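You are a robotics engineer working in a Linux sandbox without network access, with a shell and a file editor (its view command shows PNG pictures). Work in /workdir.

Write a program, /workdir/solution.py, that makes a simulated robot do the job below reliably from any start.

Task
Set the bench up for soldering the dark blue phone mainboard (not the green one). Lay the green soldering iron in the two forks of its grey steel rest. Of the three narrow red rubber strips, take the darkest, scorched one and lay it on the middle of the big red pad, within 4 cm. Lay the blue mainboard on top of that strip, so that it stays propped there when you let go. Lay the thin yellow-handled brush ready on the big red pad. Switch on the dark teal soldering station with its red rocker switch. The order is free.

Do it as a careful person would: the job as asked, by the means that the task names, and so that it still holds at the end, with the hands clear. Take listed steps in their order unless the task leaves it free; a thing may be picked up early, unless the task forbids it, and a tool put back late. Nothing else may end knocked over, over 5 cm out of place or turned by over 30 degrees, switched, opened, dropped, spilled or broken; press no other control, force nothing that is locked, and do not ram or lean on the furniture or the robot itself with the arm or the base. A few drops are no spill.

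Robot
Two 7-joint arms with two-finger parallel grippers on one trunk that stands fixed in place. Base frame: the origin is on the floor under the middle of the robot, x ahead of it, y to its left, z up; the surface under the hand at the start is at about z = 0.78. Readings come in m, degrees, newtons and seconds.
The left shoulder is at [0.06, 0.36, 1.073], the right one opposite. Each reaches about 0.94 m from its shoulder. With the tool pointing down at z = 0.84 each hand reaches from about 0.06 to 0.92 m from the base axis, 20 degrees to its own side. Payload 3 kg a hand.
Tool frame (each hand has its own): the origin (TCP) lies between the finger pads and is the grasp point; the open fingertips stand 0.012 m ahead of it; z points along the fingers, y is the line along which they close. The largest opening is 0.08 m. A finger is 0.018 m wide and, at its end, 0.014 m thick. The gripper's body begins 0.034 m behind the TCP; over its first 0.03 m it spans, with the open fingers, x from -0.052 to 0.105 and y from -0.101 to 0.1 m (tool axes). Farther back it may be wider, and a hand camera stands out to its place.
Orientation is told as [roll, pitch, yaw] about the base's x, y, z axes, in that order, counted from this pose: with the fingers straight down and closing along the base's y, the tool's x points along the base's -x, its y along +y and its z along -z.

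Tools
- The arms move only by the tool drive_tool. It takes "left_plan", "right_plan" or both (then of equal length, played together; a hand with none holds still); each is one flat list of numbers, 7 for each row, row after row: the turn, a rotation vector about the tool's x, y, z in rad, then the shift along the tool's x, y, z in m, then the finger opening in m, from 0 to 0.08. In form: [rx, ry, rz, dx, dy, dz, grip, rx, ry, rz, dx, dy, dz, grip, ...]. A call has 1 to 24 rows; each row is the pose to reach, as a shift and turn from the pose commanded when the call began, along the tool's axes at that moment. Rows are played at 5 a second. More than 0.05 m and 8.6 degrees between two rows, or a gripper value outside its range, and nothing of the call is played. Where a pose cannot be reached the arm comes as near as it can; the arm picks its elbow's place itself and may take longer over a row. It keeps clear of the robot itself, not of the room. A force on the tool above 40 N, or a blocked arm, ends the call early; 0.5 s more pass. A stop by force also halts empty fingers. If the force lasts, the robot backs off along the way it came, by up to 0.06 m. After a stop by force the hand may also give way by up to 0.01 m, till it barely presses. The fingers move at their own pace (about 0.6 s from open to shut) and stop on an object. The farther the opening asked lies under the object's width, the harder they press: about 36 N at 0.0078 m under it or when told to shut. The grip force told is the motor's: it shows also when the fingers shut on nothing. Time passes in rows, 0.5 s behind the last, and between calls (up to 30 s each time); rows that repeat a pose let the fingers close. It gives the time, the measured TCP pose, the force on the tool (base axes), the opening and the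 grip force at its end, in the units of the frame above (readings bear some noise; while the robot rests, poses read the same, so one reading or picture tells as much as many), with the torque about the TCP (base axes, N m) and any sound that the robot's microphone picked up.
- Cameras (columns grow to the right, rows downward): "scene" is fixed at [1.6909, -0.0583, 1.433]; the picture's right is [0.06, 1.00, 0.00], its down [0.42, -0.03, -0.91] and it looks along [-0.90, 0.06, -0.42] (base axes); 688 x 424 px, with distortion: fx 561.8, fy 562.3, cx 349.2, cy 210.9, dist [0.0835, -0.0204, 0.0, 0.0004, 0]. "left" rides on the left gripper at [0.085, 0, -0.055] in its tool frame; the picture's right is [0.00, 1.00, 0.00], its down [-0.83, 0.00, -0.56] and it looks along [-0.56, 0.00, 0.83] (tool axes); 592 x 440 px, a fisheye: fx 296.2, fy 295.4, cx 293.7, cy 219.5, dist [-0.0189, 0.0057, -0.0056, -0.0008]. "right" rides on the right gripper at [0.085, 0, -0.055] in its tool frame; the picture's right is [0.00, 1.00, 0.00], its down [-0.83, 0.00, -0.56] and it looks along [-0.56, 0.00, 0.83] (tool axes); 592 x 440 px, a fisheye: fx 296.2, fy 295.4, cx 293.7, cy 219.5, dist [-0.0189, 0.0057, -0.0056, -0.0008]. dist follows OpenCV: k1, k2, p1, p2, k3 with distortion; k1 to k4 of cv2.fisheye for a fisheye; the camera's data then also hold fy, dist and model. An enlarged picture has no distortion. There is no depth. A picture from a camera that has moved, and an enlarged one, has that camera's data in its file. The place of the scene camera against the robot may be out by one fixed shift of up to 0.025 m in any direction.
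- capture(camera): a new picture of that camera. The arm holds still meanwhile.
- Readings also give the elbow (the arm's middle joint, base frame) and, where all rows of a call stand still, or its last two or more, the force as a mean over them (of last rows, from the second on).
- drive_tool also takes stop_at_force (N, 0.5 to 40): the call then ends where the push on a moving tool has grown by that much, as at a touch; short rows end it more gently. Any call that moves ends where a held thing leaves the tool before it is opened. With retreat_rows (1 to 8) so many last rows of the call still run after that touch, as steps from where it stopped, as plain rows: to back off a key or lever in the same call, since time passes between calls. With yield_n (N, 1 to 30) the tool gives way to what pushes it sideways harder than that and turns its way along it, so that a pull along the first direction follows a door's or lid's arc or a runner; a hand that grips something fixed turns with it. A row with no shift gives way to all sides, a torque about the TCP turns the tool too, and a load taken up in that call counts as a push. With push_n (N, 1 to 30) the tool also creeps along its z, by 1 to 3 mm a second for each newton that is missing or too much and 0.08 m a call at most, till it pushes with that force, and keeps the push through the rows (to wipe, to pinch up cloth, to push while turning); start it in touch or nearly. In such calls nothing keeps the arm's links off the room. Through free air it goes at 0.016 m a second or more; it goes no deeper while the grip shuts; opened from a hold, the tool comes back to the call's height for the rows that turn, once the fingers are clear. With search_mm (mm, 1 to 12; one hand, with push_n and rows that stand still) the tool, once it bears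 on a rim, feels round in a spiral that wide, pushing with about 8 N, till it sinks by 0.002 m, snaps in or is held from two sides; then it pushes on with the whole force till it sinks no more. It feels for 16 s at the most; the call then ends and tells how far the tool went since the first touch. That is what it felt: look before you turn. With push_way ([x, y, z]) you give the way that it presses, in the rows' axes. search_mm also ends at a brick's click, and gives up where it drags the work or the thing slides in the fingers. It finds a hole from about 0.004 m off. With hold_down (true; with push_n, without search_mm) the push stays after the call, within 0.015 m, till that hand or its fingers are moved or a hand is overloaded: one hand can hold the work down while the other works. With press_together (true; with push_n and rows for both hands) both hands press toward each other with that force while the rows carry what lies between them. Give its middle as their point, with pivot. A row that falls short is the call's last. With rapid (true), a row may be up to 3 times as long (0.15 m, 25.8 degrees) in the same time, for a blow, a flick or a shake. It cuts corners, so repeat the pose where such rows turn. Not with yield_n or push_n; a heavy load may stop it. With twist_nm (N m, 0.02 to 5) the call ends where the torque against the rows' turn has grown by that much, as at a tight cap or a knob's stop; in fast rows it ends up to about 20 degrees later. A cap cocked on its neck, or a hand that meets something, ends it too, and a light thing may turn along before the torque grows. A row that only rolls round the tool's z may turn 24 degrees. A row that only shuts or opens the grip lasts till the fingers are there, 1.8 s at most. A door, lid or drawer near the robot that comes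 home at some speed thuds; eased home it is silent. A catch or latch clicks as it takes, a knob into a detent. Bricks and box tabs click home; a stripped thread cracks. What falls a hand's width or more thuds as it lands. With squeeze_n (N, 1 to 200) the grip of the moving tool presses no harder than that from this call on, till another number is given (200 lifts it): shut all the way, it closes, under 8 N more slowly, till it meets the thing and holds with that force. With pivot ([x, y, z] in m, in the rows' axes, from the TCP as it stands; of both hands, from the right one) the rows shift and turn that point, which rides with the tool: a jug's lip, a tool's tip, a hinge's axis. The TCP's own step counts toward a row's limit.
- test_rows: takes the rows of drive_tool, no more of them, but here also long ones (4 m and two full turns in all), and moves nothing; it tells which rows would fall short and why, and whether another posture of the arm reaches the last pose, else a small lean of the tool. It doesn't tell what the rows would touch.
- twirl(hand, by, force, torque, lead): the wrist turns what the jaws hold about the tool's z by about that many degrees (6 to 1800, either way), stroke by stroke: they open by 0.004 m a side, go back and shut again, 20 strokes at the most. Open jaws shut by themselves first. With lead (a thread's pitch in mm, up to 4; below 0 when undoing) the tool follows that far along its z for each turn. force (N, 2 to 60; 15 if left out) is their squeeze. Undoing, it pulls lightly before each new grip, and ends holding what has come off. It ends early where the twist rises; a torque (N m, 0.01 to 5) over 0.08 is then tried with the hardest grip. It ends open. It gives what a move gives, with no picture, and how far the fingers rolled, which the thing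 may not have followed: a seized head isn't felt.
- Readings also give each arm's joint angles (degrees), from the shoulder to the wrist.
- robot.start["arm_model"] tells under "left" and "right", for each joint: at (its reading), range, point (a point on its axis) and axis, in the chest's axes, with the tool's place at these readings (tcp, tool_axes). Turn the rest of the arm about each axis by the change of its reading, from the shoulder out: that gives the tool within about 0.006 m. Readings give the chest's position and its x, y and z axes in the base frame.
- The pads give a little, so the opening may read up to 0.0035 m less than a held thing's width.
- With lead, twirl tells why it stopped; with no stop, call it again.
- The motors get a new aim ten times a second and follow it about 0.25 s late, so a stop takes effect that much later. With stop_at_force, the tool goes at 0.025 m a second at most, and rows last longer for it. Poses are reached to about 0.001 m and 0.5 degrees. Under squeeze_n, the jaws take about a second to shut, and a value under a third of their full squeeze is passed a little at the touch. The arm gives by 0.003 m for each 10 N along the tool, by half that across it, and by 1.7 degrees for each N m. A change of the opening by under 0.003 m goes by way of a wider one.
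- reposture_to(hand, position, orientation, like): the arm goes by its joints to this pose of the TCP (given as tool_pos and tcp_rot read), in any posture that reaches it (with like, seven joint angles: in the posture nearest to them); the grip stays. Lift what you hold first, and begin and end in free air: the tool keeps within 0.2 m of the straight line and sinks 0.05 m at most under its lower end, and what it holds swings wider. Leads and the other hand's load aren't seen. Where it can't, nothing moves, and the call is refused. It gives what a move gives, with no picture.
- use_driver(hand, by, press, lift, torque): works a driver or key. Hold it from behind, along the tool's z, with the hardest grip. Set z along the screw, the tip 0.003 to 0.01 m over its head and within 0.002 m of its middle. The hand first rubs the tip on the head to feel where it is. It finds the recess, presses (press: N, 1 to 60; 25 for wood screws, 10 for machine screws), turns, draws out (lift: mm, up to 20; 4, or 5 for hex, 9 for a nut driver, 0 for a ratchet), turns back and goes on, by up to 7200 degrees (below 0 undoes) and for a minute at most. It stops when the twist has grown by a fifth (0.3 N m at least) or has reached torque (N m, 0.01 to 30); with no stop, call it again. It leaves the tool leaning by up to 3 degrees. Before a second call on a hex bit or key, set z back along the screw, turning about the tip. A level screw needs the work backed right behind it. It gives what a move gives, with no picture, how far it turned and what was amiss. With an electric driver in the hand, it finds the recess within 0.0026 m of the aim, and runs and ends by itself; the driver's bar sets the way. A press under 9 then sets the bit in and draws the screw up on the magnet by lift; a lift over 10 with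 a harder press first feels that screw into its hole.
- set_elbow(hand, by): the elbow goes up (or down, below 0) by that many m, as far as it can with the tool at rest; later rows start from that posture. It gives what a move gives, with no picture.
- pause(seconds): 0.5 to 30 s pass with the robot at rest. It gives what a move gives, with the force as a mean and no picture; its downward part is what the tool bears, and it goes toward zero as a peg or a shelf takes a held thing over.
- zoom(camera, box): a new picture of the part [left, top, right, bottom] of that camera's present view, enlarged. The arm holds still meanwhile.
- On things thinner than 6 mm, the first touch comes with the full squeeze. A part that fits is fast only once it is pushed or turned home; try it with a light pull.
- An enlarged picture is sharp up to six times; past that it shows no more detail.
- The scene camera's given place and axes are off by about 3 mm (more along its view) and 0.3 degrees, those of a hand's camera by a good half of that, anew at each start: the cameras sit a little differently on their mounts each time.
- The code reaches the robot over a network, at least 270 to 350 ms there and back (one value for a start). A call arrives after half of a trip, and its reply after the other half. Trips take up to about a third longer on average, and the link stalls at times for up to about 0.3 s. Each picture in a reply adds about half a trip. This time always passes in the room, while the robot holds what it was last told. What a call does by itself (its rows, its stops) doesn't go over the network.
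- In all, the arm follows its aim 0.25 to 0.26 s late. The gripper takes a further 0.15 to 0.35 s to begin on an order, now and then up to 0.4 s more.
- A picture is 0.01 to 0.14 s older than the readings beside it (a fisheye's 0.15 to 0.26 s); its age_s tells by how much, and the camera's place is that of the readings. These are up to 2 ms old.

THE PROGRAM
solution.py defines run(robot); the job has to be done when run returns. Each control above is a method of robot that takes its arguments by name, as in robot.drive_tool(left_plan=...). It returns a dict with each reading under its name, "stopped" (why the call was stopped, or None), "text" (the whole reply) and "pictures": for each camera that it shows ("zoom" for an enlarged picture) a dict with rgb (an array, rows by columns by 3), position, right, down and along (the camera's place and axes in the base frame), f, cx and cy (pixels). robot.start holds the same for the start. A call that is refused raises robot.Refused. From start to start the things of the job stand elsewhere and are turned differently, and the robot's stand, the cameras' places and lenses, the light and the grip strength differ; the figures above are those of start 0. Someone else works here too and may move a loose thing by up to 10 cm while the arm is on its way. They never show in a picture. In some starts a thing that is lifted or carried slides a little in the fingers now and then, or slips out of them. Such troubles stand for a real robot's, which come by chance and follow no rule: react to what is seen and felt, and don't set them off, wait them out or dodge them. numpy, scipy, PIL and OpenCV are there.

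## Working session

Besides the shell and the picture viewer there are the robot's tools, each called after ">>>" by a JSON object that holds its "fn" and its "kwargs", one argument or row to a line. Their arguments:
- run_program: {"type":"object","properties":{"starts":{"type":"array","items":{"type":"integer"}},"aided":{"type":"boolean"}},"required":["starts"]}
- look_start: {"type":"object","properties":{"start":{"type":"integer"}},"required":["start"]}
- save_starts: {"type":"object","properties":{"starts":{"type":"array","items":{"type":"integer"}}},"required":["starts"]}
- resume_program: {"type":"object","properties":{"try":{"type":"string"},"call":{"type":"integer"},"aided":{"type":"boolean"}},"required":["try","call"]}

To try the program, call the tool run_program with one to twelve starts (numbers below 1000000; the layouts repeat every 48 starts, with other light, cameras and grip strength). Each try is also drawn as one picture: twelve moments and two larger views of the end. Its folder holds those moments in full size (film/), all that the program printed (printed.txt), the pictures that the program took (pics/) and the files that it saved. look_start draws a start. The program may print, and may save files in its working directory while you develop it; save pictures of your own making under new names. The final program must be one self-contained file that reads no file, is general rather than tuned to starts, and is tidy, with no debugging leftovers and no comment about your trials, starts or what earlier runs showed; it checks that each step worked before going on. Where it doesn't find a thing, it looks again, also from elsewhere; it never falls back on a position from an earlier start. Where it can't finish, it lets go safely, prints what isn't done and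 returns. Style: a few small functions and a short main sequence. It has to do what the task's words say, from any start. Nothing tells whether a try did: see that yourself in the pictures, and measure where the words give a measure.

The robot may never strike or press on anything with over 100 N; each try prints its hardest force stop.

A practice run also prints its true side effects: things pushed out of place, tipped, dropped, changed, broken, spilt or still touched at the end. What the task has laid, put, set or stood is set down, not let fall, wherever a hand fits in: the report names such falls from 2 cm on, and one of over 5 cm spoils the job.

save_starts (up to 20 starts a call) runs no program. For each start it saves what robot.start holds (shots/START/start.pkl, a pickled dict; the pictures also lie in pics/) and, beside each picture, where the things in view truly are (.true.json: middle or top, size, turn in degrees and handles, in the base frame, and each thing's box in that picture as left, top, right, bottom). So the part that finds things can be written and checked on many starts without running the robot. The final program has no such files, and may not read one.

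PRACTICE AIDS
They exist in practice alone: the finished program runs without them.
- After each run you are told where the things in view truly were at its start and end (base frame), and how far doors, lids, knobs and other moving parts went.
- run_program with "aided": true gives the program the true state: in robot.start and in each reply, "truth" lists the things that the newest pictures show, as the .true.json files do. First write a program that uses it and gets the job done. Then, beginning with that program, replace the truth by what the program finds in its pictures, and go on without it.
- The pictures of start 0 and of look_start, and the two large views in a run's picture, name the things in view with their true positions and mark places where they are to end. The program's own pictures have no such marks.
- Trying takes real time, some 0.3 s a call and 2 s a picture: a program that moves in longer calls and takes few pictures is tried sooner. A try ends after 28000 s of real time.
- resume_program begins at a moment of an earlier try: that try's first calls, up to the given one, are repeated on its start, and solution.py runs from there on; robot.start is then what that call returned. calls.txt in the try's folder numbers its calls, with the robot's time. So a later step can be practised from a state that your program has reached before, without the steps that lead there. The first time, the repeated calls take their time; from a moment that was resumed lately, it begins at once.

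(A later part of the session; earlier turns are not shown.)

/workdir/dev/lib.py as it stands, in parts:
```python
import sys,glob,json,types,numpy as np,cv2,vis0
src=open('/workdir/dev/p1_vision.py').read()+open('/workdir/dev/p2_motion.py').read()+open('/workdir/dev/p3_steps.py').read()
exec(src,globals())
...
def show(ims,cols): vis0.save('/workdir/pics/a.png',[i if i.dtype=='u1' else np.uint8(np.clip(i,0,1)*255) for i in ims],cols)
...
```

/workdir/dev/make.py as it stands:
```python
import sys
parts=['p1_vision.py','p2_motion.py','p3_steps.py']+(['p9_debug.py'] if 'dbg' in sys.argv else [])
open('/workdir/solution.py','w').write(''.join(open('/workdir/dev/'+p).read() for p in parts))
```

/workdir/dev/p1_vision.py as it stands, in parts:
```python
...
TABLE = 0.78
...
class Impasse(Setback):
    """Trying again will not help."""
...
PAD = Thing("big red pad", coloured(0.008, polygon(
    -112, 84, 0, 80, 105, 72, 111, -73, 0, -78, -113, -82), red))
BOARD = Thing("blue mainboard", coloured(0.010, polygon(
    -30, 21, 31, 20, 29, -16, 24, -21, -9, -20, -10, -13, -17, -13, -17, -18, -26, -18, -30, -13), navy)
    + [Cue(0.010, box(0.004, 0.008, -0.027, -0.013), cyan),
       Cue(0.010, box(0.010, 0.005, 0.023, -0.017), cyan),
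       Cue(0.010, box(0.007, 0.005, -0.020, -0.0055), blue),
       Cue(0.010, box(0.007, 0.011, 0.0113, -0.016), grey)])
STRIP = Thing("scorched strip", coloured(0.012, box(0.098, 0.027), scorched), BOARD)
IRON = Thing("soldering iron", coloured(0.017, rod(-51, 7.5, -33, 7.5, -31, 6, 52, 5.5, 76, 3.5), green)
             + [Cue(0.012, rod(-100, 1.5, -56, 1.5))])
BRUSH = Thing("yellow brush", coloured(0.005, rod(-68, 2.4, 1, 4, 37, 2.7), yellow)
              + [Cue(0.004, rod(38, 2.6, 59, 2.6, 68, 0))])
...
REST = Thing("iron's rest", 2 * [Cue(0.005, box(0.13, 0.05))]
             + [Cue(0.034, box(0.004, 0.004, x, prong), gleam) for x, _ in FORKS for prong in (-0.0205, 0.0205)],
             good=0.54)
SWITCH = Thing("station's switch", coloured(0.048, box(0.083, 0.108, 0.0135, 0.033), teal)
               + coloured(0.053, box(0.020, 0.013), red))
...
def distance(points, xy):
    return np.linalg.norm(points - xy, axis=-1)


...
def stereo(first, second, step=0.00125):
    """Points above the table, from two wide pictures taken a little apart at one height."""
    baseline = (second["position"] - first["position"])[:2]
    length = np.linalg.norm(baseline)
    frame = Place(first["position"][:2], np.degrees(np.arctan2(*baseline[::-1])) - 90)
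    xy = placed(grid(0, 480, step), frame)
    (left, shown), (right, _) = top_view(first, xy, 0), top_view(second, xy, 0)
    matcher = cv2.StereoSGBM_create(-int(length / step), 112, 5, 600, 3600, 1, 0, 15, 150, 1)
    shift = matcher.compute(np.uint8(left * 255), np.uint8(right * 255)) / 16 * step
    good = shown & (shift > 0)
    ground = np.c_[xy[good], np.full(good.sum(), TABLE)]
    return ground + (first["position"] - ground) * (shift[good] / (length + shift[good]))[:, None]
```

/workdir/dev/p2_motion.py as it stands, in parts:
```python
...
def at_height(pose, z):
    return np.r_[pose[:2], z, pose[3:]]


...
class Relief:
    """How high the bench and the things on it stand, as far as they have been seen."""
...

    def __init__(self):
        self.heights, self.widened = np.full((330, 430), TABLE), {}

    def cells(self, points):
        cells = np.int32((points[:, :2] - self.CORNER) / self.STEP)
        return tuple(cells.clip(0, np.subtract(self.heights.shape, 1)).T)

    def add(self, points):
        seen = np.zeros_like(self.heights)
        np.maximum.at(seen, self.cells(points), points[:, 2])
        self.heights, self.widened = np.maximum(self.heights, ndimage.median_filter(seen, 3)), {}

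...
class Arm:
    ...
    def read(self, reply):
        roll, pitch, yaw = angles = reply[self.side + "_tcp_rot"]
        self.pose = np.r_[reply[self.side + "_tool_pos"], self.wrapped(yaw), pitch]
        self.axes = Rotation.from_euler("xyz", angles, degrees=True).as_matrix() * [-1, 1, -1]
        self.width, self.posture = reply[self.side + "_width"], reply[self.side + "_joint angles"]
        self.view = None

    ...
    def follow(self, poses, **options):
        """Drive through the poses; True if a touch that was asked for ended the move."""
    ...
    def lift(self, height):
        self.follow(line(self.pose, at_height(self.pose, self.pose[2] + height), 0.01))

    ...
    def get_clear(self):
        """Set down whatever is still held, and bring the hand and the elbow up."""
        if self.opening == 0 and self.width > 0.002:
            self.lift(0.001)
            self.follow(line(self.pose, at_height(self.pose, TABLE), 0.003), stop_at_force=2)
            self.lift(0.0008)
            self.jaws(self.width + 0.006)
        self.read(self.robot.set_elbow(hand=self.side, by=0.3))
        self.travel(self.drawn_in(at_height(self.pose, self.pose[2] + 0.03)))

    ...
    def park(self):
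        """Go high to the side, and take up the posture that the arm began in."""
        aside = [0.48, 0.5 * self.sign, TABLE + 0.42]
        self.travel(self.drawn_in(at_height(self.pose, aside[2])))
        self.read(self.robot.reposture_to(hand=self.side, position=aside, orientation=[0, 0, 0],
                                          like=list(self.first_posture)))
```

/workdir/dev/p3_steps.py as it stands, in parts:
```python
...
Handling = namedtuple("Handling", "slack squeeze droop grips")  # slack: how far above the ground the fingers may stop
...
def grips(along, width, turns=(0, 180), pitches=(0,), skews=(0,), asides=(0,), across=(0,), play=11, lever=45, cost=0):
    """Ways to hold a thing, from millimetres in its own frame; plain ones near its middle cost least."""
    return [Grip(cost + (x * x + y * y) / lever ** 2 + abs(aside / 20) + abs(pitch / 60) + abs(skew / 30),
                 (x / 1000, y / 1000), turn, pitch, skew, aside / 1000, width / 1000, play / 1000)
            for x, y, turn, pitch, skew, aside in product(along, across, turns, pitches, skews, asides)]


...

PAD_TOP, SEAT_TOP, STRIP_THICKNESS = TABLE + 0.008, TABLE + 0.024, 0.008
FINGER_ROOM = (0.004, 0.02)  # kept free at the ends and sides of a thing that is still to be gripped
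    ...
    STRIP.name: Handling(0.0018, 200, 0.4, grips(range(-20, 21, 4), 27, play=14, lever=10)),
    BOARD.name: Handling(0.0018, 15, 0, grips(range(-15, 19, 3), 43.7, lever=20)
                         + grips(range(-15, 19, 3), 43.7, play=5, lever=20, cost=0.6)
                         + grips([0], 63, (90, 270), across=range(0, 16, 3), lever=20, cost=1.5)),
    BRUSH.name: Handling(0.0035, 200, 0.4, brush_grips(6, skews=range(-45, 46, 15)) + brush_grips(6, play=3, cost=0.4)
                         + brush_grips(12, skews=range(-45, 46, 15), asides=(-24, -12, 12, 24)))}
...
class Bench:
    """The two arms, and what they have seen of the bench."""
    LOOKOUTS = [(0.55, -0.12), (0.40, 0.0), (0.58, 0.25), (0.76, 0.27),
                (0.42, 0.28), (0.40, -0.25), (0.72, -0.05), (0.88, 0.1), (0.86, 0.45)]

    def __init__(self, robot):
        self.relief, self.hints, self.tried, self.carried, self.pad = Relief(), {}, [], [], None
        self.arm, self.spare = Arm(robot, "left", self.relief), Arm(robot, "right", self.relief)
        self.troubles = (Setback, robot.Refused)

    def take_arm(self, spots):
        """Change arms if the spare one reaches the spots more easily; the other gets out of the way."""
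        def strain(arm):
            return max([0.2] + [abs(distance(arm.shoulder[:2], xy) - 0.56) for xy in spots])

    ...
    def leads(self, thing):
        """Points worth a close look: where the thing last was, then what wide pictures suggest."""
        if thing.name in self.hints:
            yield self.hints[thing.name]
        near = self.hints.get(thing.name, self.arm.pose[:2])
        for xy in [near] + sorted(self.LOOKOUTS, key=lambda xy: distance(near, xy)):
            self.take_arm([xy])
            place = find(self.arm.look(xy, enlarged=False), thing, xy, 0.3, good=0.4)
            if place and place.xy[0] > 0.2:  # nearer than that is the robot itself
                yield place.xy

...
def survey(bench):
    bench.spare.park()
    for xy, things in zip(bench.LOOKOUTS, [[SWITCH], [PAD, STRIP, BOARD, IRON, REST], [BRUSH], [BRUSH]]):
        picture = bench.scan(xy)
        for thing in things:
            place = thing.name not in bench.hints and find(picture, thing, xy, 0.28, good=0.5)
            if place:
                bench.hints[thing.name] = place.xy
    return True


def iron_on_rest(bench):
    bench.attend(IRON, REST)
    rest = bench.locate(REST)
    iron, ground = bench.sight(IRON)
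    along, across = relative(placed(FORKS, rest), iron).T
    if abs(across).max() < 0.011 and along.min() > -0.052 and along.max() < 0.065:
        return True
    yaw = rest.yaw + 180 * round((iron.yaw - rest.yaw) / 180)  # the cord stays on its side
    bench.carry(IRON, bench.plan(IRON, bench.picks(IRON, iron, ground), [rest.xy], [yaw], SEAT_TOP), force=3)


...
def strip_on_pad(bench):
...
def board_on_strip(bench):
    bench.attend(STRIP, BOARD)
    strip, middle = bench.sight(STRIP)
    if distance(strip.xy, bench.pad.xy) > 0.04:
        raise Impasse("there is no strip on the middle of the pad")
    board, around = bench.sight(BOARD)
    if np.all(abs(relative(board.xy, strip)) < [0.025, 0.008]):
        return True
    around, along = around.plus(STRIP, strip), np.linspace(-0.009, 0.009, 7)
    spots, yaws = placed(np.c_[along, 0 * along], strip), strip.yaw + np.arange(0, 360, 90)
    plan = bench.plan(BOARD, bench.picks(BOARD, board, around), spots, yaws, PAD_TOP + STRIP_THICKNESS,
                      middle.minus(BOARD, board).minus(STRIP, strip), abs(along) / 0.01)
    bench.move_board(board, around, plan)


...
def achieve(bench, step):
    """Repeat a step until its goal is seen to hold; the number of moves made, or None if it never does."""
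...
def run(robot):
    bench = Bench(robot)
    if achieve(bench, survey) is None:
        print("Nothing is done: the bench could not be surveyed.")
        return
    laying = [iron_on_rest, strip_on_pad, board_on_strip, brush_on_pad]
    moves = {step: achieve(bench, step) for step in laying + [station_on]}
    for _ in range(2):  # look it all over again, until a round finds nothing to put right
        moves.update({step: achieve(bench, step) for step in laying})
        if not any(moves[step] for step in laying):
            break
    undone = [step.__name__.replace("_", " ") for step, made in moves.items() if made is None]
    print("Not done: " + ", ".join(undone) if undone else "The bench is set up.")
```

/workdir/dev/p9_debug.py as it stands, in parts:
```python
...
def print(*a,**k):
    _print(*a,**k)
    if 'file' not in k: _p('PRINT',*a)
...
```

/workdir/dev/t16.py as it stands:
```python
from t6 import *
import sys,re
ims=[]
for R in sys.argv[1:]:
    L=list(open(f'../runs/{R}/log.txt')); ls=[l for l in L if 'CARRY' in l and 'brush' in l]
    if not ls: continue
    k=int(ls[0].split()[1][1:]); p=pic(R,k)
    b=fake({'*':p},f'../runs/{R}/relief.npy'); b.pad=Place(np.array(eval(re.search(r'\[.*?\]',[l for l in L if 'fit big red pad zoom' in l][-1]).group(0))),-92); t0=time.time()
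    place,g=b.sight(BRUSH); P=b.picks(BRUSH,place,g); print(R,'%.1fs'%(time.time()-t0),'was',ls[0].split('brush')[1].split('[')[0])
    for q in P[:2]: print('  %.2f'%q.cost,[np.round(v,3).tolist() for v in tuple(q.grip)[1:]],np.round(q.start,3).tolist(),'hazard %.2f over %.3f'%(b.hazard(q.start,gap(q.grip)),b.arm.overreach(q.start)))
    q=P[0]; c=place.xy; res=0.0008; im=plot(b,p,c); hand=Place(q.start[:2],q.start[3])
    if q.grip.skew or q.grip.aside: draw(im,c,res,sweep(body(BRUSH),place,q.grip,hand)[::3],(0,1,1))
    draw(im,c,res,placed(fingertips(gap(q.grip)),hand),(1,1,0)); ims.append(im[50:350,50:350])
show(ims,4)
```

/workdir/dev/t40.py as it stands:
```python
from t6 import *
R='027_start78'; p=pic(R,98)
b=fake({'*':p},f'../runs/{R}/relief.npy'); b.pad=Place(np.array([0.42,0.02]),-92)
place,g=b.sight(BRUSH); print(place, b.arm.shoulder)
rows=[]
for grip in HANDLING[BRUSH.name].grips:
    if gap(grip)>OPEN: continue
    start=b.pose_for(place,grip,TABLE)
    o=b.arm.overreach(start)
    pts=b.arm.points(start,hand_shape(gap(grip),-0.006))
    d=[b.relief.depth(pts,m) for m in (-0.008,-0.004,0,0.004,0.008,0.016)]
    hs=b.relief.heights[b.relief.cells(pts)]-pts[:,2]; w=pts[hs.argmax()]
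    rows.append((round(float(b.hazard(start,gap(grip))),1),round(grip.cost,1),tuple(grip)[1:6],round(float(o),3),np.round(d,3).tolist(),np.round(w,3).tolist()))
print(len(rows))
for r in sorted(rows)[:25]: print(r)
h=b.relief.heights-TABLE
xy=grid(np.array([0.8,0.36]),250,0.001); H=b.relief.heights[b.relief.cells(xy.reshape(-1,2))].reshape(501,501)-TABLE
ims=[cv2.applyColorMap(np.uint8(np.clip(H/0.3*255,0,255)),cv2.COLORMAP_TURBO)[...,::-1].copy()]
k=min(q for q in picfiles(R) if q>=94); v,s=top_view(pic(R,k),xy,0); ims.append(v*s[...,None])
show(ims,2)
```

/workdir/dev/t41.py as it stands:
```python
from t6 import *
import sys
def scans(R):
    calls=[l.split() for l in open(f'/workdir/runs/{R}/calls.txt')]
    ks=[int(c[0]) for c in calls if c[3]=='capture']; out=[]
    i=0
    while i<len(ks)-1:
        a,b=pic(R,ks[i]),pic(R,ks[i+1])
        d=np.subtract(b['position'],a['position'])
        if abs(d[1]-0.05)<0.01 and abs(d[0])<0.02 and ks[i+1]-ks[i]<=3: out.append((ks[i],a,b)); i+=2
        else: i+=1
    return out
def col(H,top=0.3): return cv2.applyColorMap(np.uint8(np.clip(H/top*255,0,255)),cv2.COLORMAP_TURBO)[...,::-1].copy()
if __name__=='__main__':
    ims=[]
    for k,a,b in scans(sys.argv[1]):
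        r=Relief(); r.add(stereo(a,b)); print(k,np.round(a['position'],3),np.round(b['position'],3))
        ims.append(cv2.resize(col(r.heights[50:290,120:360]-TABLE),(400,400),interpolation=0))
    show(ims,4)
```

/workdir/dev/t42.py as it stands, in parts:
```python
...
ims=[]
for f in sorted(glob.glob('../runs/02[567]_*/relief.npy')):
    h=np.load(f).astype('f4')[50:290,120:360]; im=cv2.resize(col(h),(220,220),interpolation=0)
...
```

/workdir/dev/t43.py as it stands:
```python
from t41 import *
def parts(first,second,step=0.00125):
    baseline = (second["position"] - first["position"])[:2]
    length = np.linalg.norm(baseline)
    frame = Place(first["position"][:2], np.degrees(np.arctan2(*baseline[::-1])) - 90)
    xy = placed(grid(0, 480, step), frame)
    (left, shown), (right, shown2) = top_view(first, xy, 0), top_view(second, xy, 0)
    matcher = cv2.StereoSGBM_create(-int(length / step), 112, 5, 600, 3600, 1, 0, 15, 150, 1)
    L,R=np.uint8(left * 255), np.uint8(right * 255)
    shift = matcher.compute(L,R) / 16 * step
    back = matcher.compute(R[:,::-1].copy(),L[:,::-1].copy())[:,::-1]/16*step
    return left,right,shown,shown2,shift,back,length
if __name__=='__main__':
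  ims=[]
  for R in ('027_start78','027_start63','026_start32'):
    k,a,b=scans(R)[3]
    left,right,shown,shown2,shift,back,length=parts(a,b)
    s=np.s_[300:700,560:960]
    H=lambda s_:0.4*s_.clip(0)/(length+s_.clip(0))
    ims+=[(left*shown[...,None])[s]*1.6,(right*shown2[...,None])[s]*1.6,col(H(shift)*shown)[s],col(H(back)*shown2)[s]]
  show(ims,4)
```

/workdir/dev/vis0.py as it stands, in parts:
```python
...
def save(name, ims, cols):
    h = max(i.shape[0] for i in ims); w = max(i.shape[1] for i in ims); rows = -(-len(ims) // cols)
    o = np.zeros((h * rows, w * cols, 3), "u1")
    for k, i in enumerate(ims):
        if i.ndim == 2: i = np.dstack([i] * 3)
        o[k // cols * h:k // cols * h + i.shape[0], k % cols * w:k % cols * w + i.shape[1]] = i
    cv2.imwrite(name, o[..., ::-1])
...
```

View /workdir/pics/a.png

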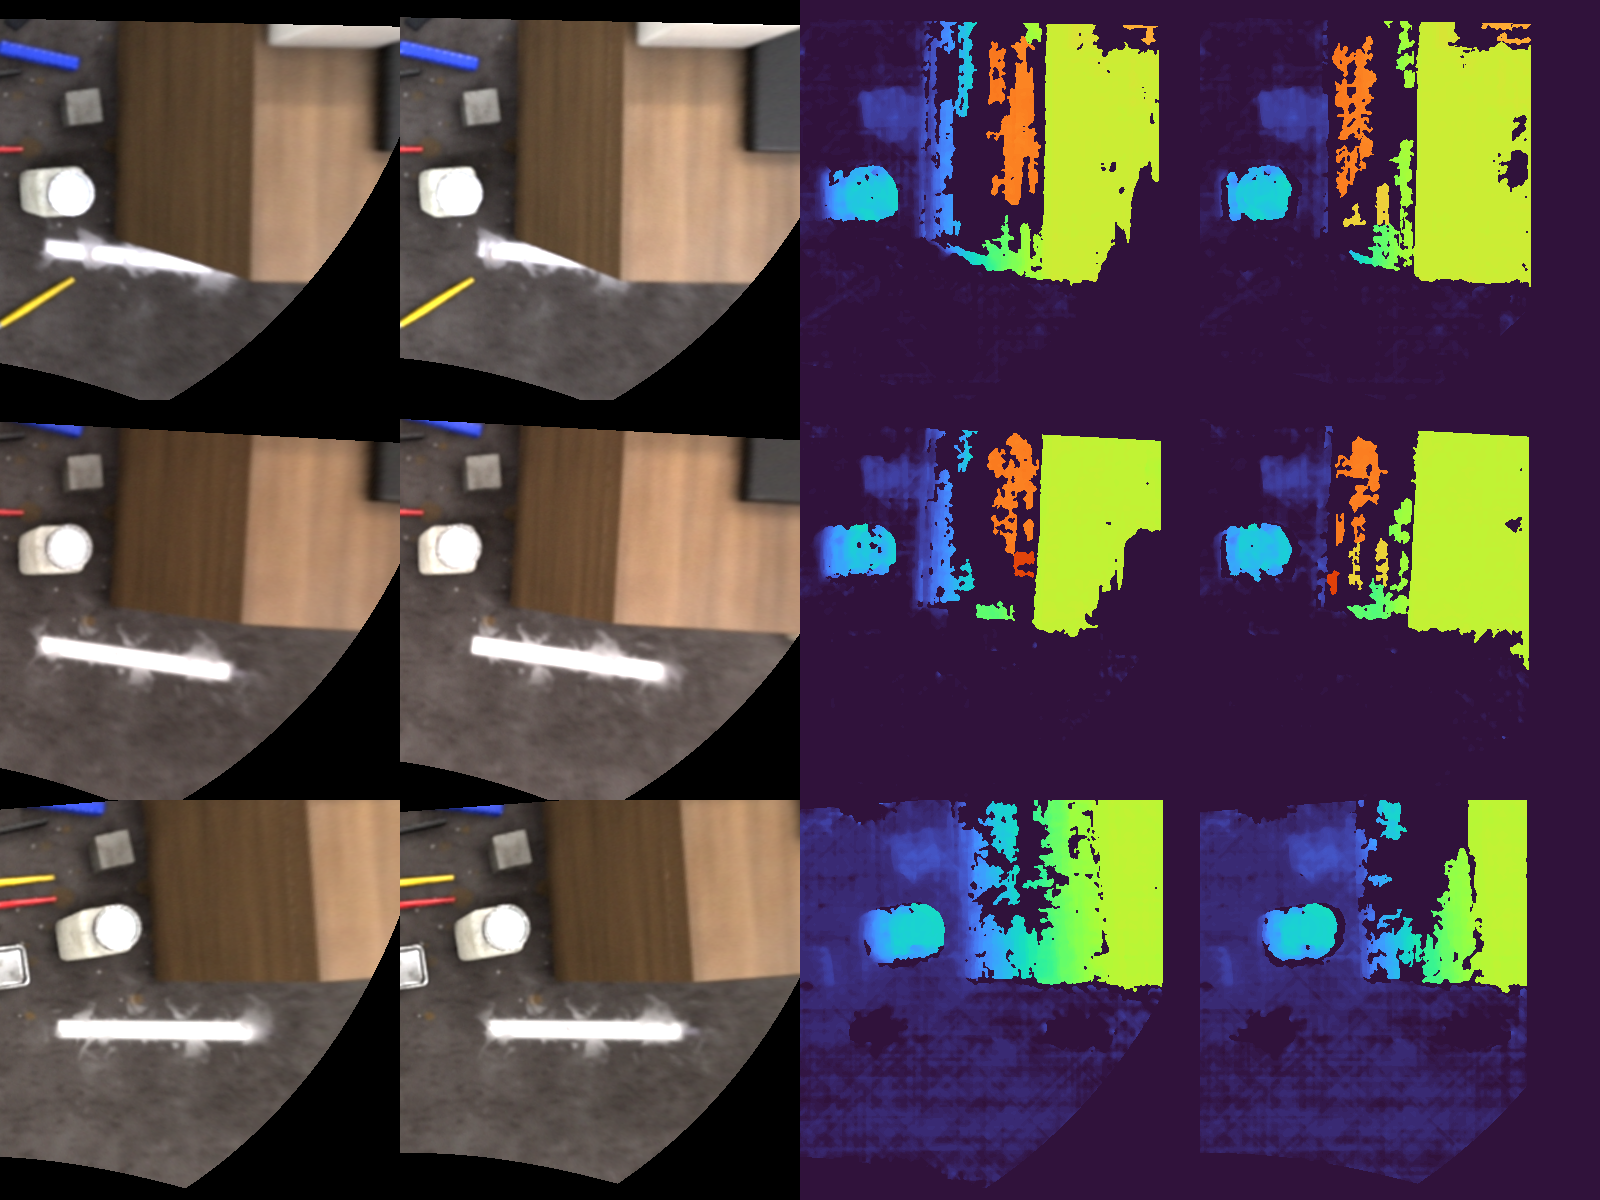

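```bash
cd /workdir/dev && python - <<'E'
import re
s=open('p1_vision.py').read()
old='''    good = shown & (shift > 0)
'''
new='''    patches, _ = ndimage.label(shown & (ndimage.morphological_gradient(shift, 3) < 3 * step))
    edges = abs(np.gradient(np.log(left.mean(axis=2) + 0.03), axis=1)) > 0.05
    backed = np.bincount(patches.ravel(), edges.ravel())[patches] > 20  # faint grain alone gives false matches
    good = (patches > 0) & backed & (shift > 0)
'''
assert old in s
open('p1_old.py','w').write(s)
open('p1_vision.py','w').write(s.replace(old,new))
E
cat > t44.py <<'E'
from t41 import *
import glob
ims=[]
for f in sorted(glob.glob('../runs/02[567]_*/relief.npy')):
    R=f.split('/')[2]; r=Relief()
    for k,a,b in scans(R): r.add(stereo(a,b))
    h=r.heights[50:290,120:360]-TABLE; im=cv2.resize(col(h),(220,220),interpolation=0); np.save(f'../runs/{R}/relief2.npy',np.float16(r.heights-TABLE))
    cv2.putText(im,R,(2,215),0,0.4,(255,255,255)); ims.append(im)
show(ims,9)
E
time python t44.py
```

```text
real	2m31.978s
user	2m19.298s
sys	0m14.941s
```

View /workdir/pics/a.png

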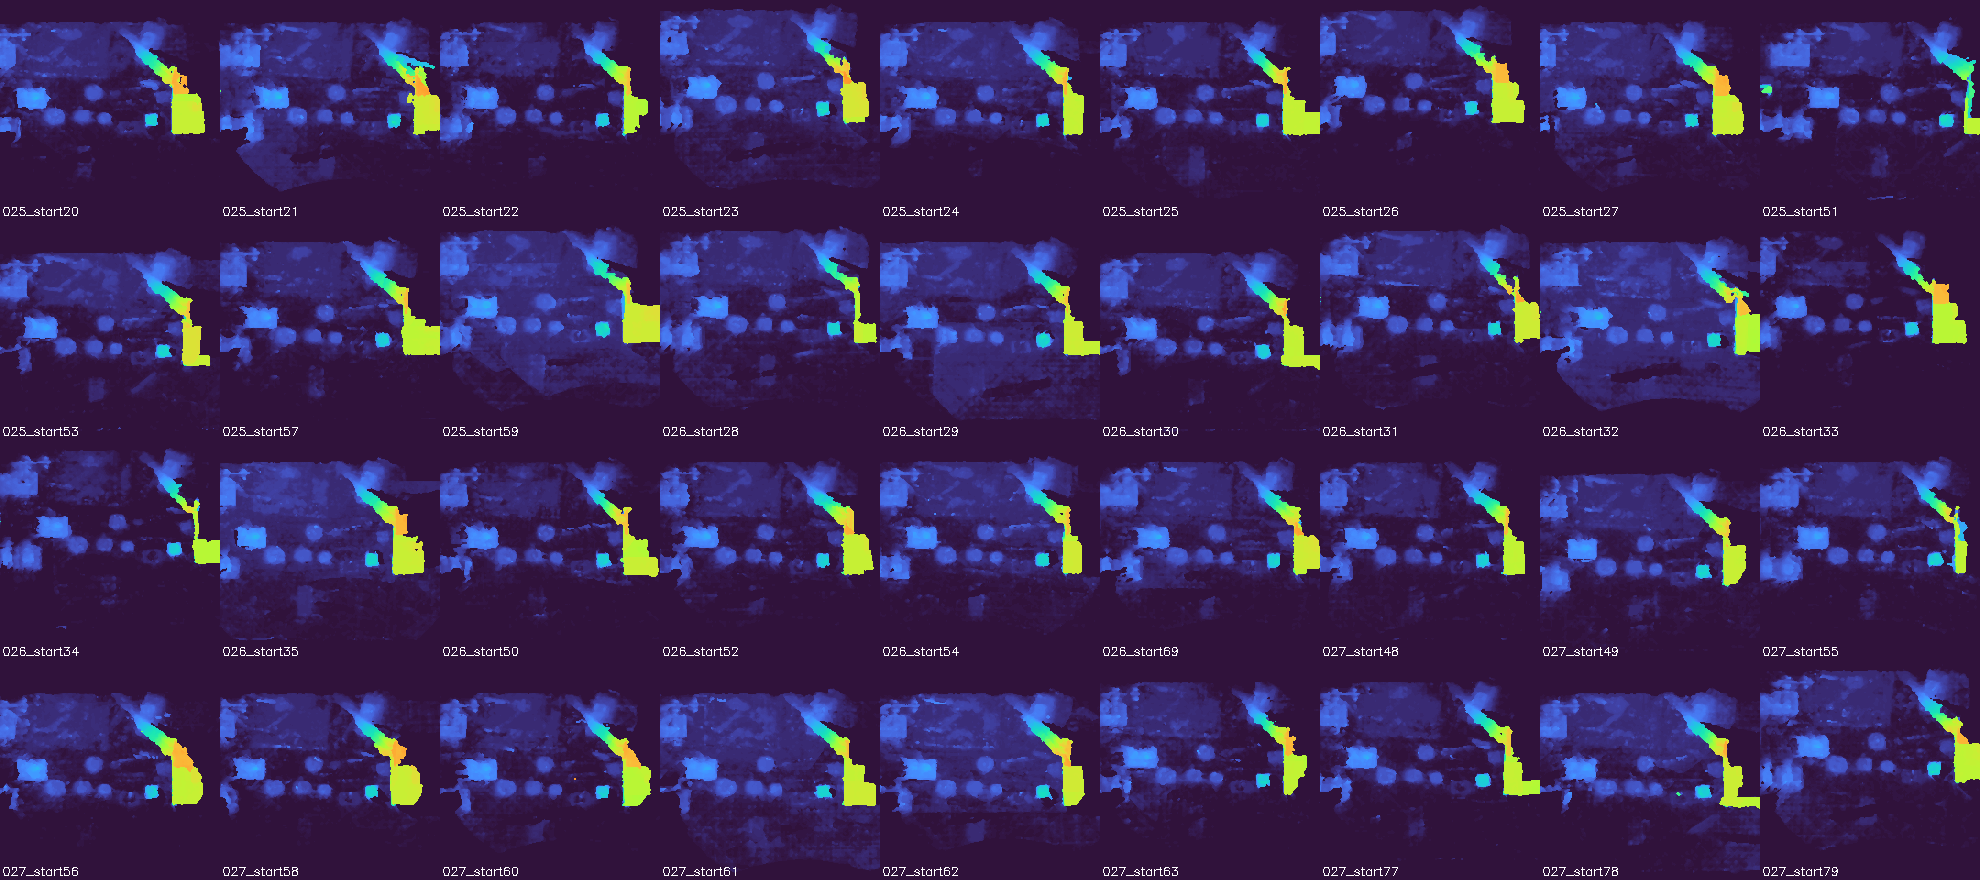

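```bash
cd /workdir/dev && sed -i 's/relief.npy/relief2.npy/' t16.py t40.py && python t16.py 027_start78 026_start30 027_start63 026_start32 && python t40.py | head -12; cat > t45.py <<'E'
from t43 import *
for R in ('027_start78','027_start60'):
  for k,a,b in scans(R):
    left,right,shown,shown2,shift,back,length=parts(a,b); step=0.00125
    patches, n = ndimage.label(shown & (ndimage.morphological_gradient(shift, 3) < 3 * step))
    edges = abs(np.gradient(np.log(left.mean(axis=2) + 0.03), axis=1)) > 0.05
    E=np.bincount(patches.ravel(), edges.ravel()); N=np.bincount(patches.ravel()); S=np.bincount(patches.ravel(),shift.ravel())/N.clip(1)
    print(R,k,[(int(N[i]),int(E[i]),round(0.4*S[i]/(length+S[i]),2).item()) for i in range(1,n+1) if E[i]>20 and S[i]>0.005])
E
python t45.py
```

```text
027_start78 7.4s was  20.59 ((0.0, 0.0), 0, 27, -45, 0.0, 0.008, 0.011) 
  7.96 [[0.0, 0.0], 0, -20, 15, -0.024, 0.008, 0.011] [0.9, 0.358, 0.794, -42.0, -20.0] hazard 5.32 over 0.006
  9.31 [[-0.012, 0.0], 0, -20, 15, -0.024, 0.007, 0.011] [0.893, 0.368, 0.794, -42.0, -20.0] hazard 6.54 over 0.000
026_start30 6.4s was  6.56 ((0.024, 0.0), 180, 27, 45, 0.024, 0.0063, 0.011) 
  5.47 [[0.0, 0.0], 0, -20, 15, -0.024, 0.008, 0.011] [0.898, 0.359, 0.794, -42.0, -20.0] hazard 2.71 over 0.004
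  6.94 [[0.024, 0.0], 0, -27, 15, -0.012, 0.006, 0.011] [0.919, 0.348, 0.795, -42.0, -27.0] hazard 4.26 over 0.012
027_start63 3.3s was  2.82 ((0.03, 0.0), 0, 20, 0, 0.0, 0.0059, 0.003) 
  2.11 [[0.03, 0.0], 0, 12, 0, 0.0, 0.006, 0.003] [0.632, 0.238, 0.794, -98.0, 12.0] hazard 0.46 over 0.000
  2.12 [[0.03, 0.0], 0, 20, 0, 0.0, 0.006, 0.003] [0.632, 0.238, 0.794, -98.0, 20.0] hazard 0.33 over 0.000
026_start32 2.9s was  9.20 ((0.024, 0.0), 0, 0, 0, 0.0, 0.0063, 0.003) 
  1.89 [[0.006, 0.0], 0, -12, 0, 0.0, 0.008, 0.003] [0.643, 0.345, 0.794, -88.0, -12.0] hazard 0.01 over 0.000
  1.89 [[0.006, 0.0], 180, 12, 0, 0.0, 0.008, 0.003] [0.643, 0.345, 0.794, 92.0, 12.0] hazard 0.01 over 0.000
Place(xy=array([0.916 , 0.3762]), yaw=np.int64(-57)) [0.0599 0.36   1.073 ]
6048
(2.3, 2.4, ((0.0, 0.0), 180, 20, 45, 0.012), 0.006, [-0.01, -0.008, -0.003, -0.003, -0.003, 0.022], [0.785, 0.287, 0.902])
(3.8, 2.5, ((0.012, 0.0), 180, 20, 45, 0.012), 0.012, [-0.008, -0.008, -0.003, -0.003, -0.003, -0.003], [0.78, 0.278, 0.902])
(5.0, 1.9, ((0.006, 0.0), 180, 20, 45, 0.0), 0.012, [-0.008, -0.008, -0.003, -0.003, 0.022, 0.025], [0.779, 0.281, 0.902])
(5.0, 1.9, ((0.012, 0.0), 180, 20, 45, 0.0), 0.015, [-0.008, -0.008, -0.003, -0.003, -0.003, 0.022], [0.782, 0.277, 0.902])
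(5.0, 2.5, ((-0.012, 0.0), 180, 20, 45, 0.012), 0.012, [-0.01, -0.008, -0.008, -0.003, 0.022, 0.027], [0.902, 0.4, 0.797])
(5.3, 2.0, ((0.0, 0.0), 0, -20, 15, -0.024), 0.006, [-0.008, -0.008, -0.007, 0.1, 0.128, 0.139], [0.911, 0.387, 0.797])
(5.4, 2.0, ((0.018, 0.0), 180, 20, 45, 0.0), 0.018, [-0.008, -0.008, -0.003, -0.003, -0.003, -0.002], [0.785, 0.284, 0.902])
(5.6, 2.7, ((0.024, 0.0), 180, 20, 45, 0.012), 0.018, [-0.008, -0.008, -0.003, -0.003, -0.003, -0.003], [0.786, 0.281, 0.902])
(6.2, 2.6, ((-0.012, 0.0), 180, 27, 45, 0.012), 0.016, [-0.009, -0.007, -0.007, -0.006, 0.03, 0.043], [0.901, 0.4, 0.796])
(6.4, 2.1, ((0.024, 0.0), 180, 20, 45, 0.0), 0.021, [-0.008, -0.008, -0.003, -0.003, -0.003, -0.003], [0.777, 0.28, 0.902])
027_start78 5 [(214, 38, 0.05), (1431, 222, 0.12)]
027_start78 9 []
027_start78 13 []
027_start78 17 [(660, 264, 0.04), (121, 23, 0.12)]
027_start78 90 []
027_start78 94 [(4100, 234, 0.17), (307, 38, 0.13)]
027_start78 134 []
027_start78 138 [(15091, 255, 0.16)]
027_start60 5 [(1251, 234, 0.12)]
027_start60 9 []
027_start60 13 []
027_start60 17 [(258126, 16477, 0.04)]
027_start60 99 []
027_start60 103 [(235671, 26117, 0.05), (89, 54, 0.22)]
```

```bash
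cd /workdir/dev && cat t38.py; python t38.py 025 026 027 | cut -c1-200 | tail -130; grep -c DRAG ../runs/02[0-7]_*/log.txt | grep -v ":0"
```

```text
import glob,re,sys
rows=[]
for f in sorted(sum([glob.glob(f'/workdir/runs/{r}_*/log.txt') for r in sys.argv[1:]],[])):
    L=open(f).read().split('\n')
    for i,l in enumerate(L):
        if 'CARRY' in l and 'blue' in l:
            g=eval(l[l.index('(('):l.index(') [')+1]); z=None; w=[]; res='ok'; first=eval(l[l.index(') [')+2:].split('] ')[0]+']')
            for m in L[i+1:]:
                if 'fit ' in m or 'CARRY' in m: break
                if ' touch ' in m and z is None: z=eval(m.split('off')[1])
                if 'jaws 0 ' in m: w.append(round(float(m.split()[-1])*1000,1))
                if '!!' in m and 'left the tool' in m:
                    p=eval(re.search(r'\[.*?\]',m).group(0)); res='SLIP row%s'%re.search(r'row (\d+)',m).group(1)
                    nxt=next((eval(re.search(r'\[.*?\]',q).group(0)) for q in L[L.index(m):] if 'fit blue mainboard zoom' in q),None)
                    prev=[eval(re.search(r'\[.*?\]',q).group(0)) for q in L[:i] if 'fit blue mainboard zoom' in q][-1]
                    res+=' moved %.0f'%(1000*((nxt[0]-prev[0])**2+(nxt[1]-prev[1])**2)**.5)
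                elif 'PRINT' in m and res=='ok': res=m.split(':')[1][:30]
            rows.append((g[1]%180,round(1000*(g[0][0]+g[0][1])),f.split('/')[-2][-7:],z and z[2],w,res))
import itertools
for k,grp in itertools.groupby(sorted(rows,key=lambda r:r[:2]),key=lambda r:r[:2]):
    grp=list(grp); ok=[r for r in grp if r[5]=='ok']
    print(k,'ok',len(ok),[(r[3],r[4][-1]) for r in ok][:6],'| BAD',[r[2:] for r in grp if r[5]!='ok'])
(0, -15) ok 1 [(0.2, 39.8)] | BAD []
(0, -12) ok 2 [(0.2, 40.4), (0.4, 40.5)] | BAD []
(0, -9) ok 6 [(0.1, 40.4), (0.0, 40.3), (0.2, 40.5), (0.3, 40.4), (0.2, 40.3), (0.4, 40.6)] | BAD [('start54', 0.2, [42.6, 40.8], 'SLIP row8 moved 2'), ('start62', 0.5, [43.7, 40.4], 'SLIP row9 moved 
(0, -6) ok 6 [(0.2, 40.3), (0.3, 40.3), (0.3, 40.5), (0.3, 40.4), (0.4, 40.6), (0.5, 40.2)] | BAD [('start24', 4.1, [], ' a finger came down on somethi'), ('start55', 0.1, [40.9, 40.8], 'SLIP row7 mov
(0, -3) ok 3 [(0.2, 40.9), (0.1, 40.6), (0.2, 40.7)] | BAD []
(0, 0) ok 7 [(0.5, 42.1), (0.3, 40.8), (0.0, 41.8), (0.5, 42.2), (0.4, 40.2), (0.7, 41.4)] | BAD [('start25', 0.2, [46.3, 38.1], ' the fingers did not close wel')]
(0, 3) ok 5 [(0.5, 42.0), (0.4, 42.0), (0.5, 41.2), (0.3, 42.1), (0.2, 41.7)] | BAD []
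(0, 6) ok 13 [(0.3, 41.8), (0.4, 42.0), (0.2, 42.3), (0.1, 41.9), (0.3, 41.9), (0.4, 41.8)] | BAD []
(0, 9) ok 2 [(0.3, 41.9), (0.0, 42.1)] | BAD []
(0, 12) ok 3 [(0.3, 42.2), (0.4, 41.9), (0.6, 42.1)] | BAD []
(0, 15) ok 1 [(0.4, 42.0)] | BAD []
(90, 0) ok 3 [(0.3, 60.6), (0.1, 61.0), (0.2, 60.8)] | BAD [('start54', 0.4, [61.2, 60.6], 'SLIP row7 moved 23'), ('start54', 0.5, [61.3, 42.2], ' the fingers did not close wel'), ('start49', 0.1, [61
(90, 3) ok 1 [(0.3, 61.0)] | BAD []
(90, 6) ok 1 [(0.3, 61.0)] | BAD [('start61', 0.4, [61.7, 61.0], 'SLIP row3 moved 102')]
(90, 15) ok 1 [(0.2, 61.6)] | BAD [('start61', 0.2, [61.9, 61.4], 'SLIP row8 moved 9')]
../runs/027_start62/log.txt:1
```

```bash
cd /workdir/dev && python - <<'E'
def sub(f,old,new):
    s=open(f).read(); assert s.count(old)==1,(f,old,s.count(old)); open(f,'w').write(s.replace(old,new))
sub('p1_vision.py','''    backed = np.bincount(patches.ravel(), edges.ravel())[patches] > 20  # faint grain alone gives false matches
    good = (patches > 0) & backed & (shift > 0)
''','''    sure = (np.bincount(patches.ravel()) > 200) & (np.bincount(patches.ravel(), edges.ravel()) > 20)
    good = (patches > 0) & sure[patches] & (shift > 0)  # specks and faint grain match falsely
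''')
sub('p2_motion.py','''    def __init__(self):
        self.heights, self.widened = np.full((330, 430), TABLE), {}
''','''    def __init__(self):
        self.clear()

    def clear(self):
        self.heights, self.widened = np.full((330, 430), TABLE), {}
''')
sub('p2_motion.py','''        if self.opening == 0 and self.width > 0.002:
            self.lift(0.001)
''','''        if self.opening == 0:  # fingers that have lost their hold need time to shut
            self.follow([at_height(self.pose, self.pose[2] + 0.001)] * 6)
        if self.opening == 0 and self.width > 0.002:
''')
sub('p3_steps.py','''PAD_TOP, SEAT_TOP,''','''def board_grips(cost=0, **options):
    """A finger on the notch in the board's long edge gets a poor hold."""
    return [grip for x in range(-15, 19, 3) for grip in grips(
        [x], 43.7, lever=25, cost=cost + np.interp(x, (-6, 3), (1.3, 0)), **options)]


PAD_TOP, SEAT_TOP,''')
sub('p3_steps.py','''    BOARD.name: Handling(0.0018, 15, 0, grips(range(-15, 19, 3), 43.7, lever=20)
                         + grips(range(-15, 19, 3), 43.7, play=5, lever=20, cost=0.6)
                         + grips([0], 63, (90, 270), across=range(0, 16, 3), lever=20, cost=1.5)),
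''','''    BOARD.name: Handling(0.0018, 15, 0, board_grips() + board_grips(play=5, cost=0.6)
                         + grips([0], 63, (90, 270), across=range(0, 16, 3), lever=20, cost=3)),
''')
sub('p3_steps.py','''    if distance(strip.xy, bench.pad.xy) > 0.04:
        raise Impasse("there is no strip on the middle of the pad")
''','''    if distance(strip.xy, bench.pad.xy) > 0.038:
        strip_on_pad(bench)
        return False
''')
sub('p3_steps.py','''    LOOKOUTS = [(0.55, -0.12), (0.40, 0.0), (0.58, 0.25), (0.76, 0.27),
                (0.42, 0.28), (0.40, -0.25), (0.72, -0.05), (0.88, 0.1), (0.86, 0.45)]

    def __init__(self, robot):
''','''
    def __init__(self, robot):
        self.lookouts = np.array([(0.55, -0.12), (0.40, 0.0), (0.58, 0.25), (0.76, 0.27),
                                  (0.42, 0.28), (0.40, -0.25), (0.72, -0.05), (0.88, 0.1), (0.86, 0.45)])
''')
sub('p3_steps.py','sorted(self.LOOKOUTS,','sorted(self.lookouts,')
sub('p3_steps.py','''    for xy, things in zip(bench.LOOKOUTS, [[SWITCH], [PAD, STRIP, BOARD, IRON, REST], [BRUSH], [BRUSH]]):
        picture''','''    for xy, things in zip(bench.lookouts, [[SWITCH], [PAD, STRIP, BOARD, IRON, REST], [BRUSH], [BRUSH]]):
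        bench.take_arm([xy])
        picture''')
sub('p3_steps.py','''def iron_on_rest(bench):''','''def survey_afresh(bench):
    """Forget the relief, which may hold a false match, and take it again from a little elsewhere."""
    bench.arm.park()
    bench.relief.clear()
    bench.lookouts += [0.01, 0.015]
    return survey(bench)


def iron_on_rest(bench):''')
sub('p3_steps.py','''        moves.update({step: achieve(bench, step) for step in laying})
        if not any(moves[step] for step in laying):
            break
''','''        if None in moves.values() and achieve(bench, survey_afresh) is None:
            break
        again = {step: achieve(bench, step) for step in moves if step in laying or moves[step] is None}
        moves.update(again)
        if all(made == 0 for made in again.values()):
            break
''')
E
python make.py dbg && python -c "import ast;ast.parse(open('../solution.py').read())" && python t16.py 027_start78 && cat t32.py
```

```text
027_start78 5.6s was  20.59 ((0.0, 0.0), 0, 27, -45, 0.0, 0.008, 0.011) 
  7.96 [[0.0, 0.0], 0, -20, 15, -0.024, 0.008, 0.011] [0.9, 0.358, 0.794, -42.0, -20.0] hazard 5.32 over 0.006
  9.31 [[-0.012, 0.0], 0, -20, 15, -0.024, 0.007, 0.011] [0.893, 0.368, 0.794, -42.0, -20.0] hazard 6.54 over 0.000
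from t6 import *
import re
ims=[]
for R in [f'025_start{s}' for s in(20,21,22,23,24,25,26,27,51,53,57,59)]:
    L=open(f'../runs/{R}/log.txt').read().split('\n'); i=[i for i,l in enumerate(L) if 'CARRY' in l and 'scorched' in l][0]
    last=lambda name:[l for l in L[:i] if 'fit '+name in l and 'zoom' in l][-1]
    P={k:pic(R,int(last(n).split()[1][1:])) for k,n in(('*','big red pad'),(STRIP.name,'scorched'),(BOARD.name,'blue'))}
    b=fake(P,f'../runs/{R}/relief.npy'); b.pad=find(P['*'],PAD,P['*']['position'][:2],0.1)
    if 'right' in L[i]: b.arm=b.spare
    out=[]; pl=b.plan_on_pad
    def spy(thing,*a):
        r=pl(thing,*a); out.append((thing,r,a[0][0].cost)); return r
    b.plan_on_pad=spy; strip_on_pad(b); th=b.out[0][0]
    print(R,L[i].split()[6:9],['%.2f/%.2f'%(o[1].cost,o[2]) for o in out],'->',th.name if th else 'slide',[o[1].grip.spot for o in out])
    b.out=out[1:] if th is BOARD else out[:1]; b.out=[o[:2] for o in b.out]; ims.append(plot(b,P[STRIP.name],b.pad.xy+[0,0.06])[70:330,20:400])
show(ims,3)
```

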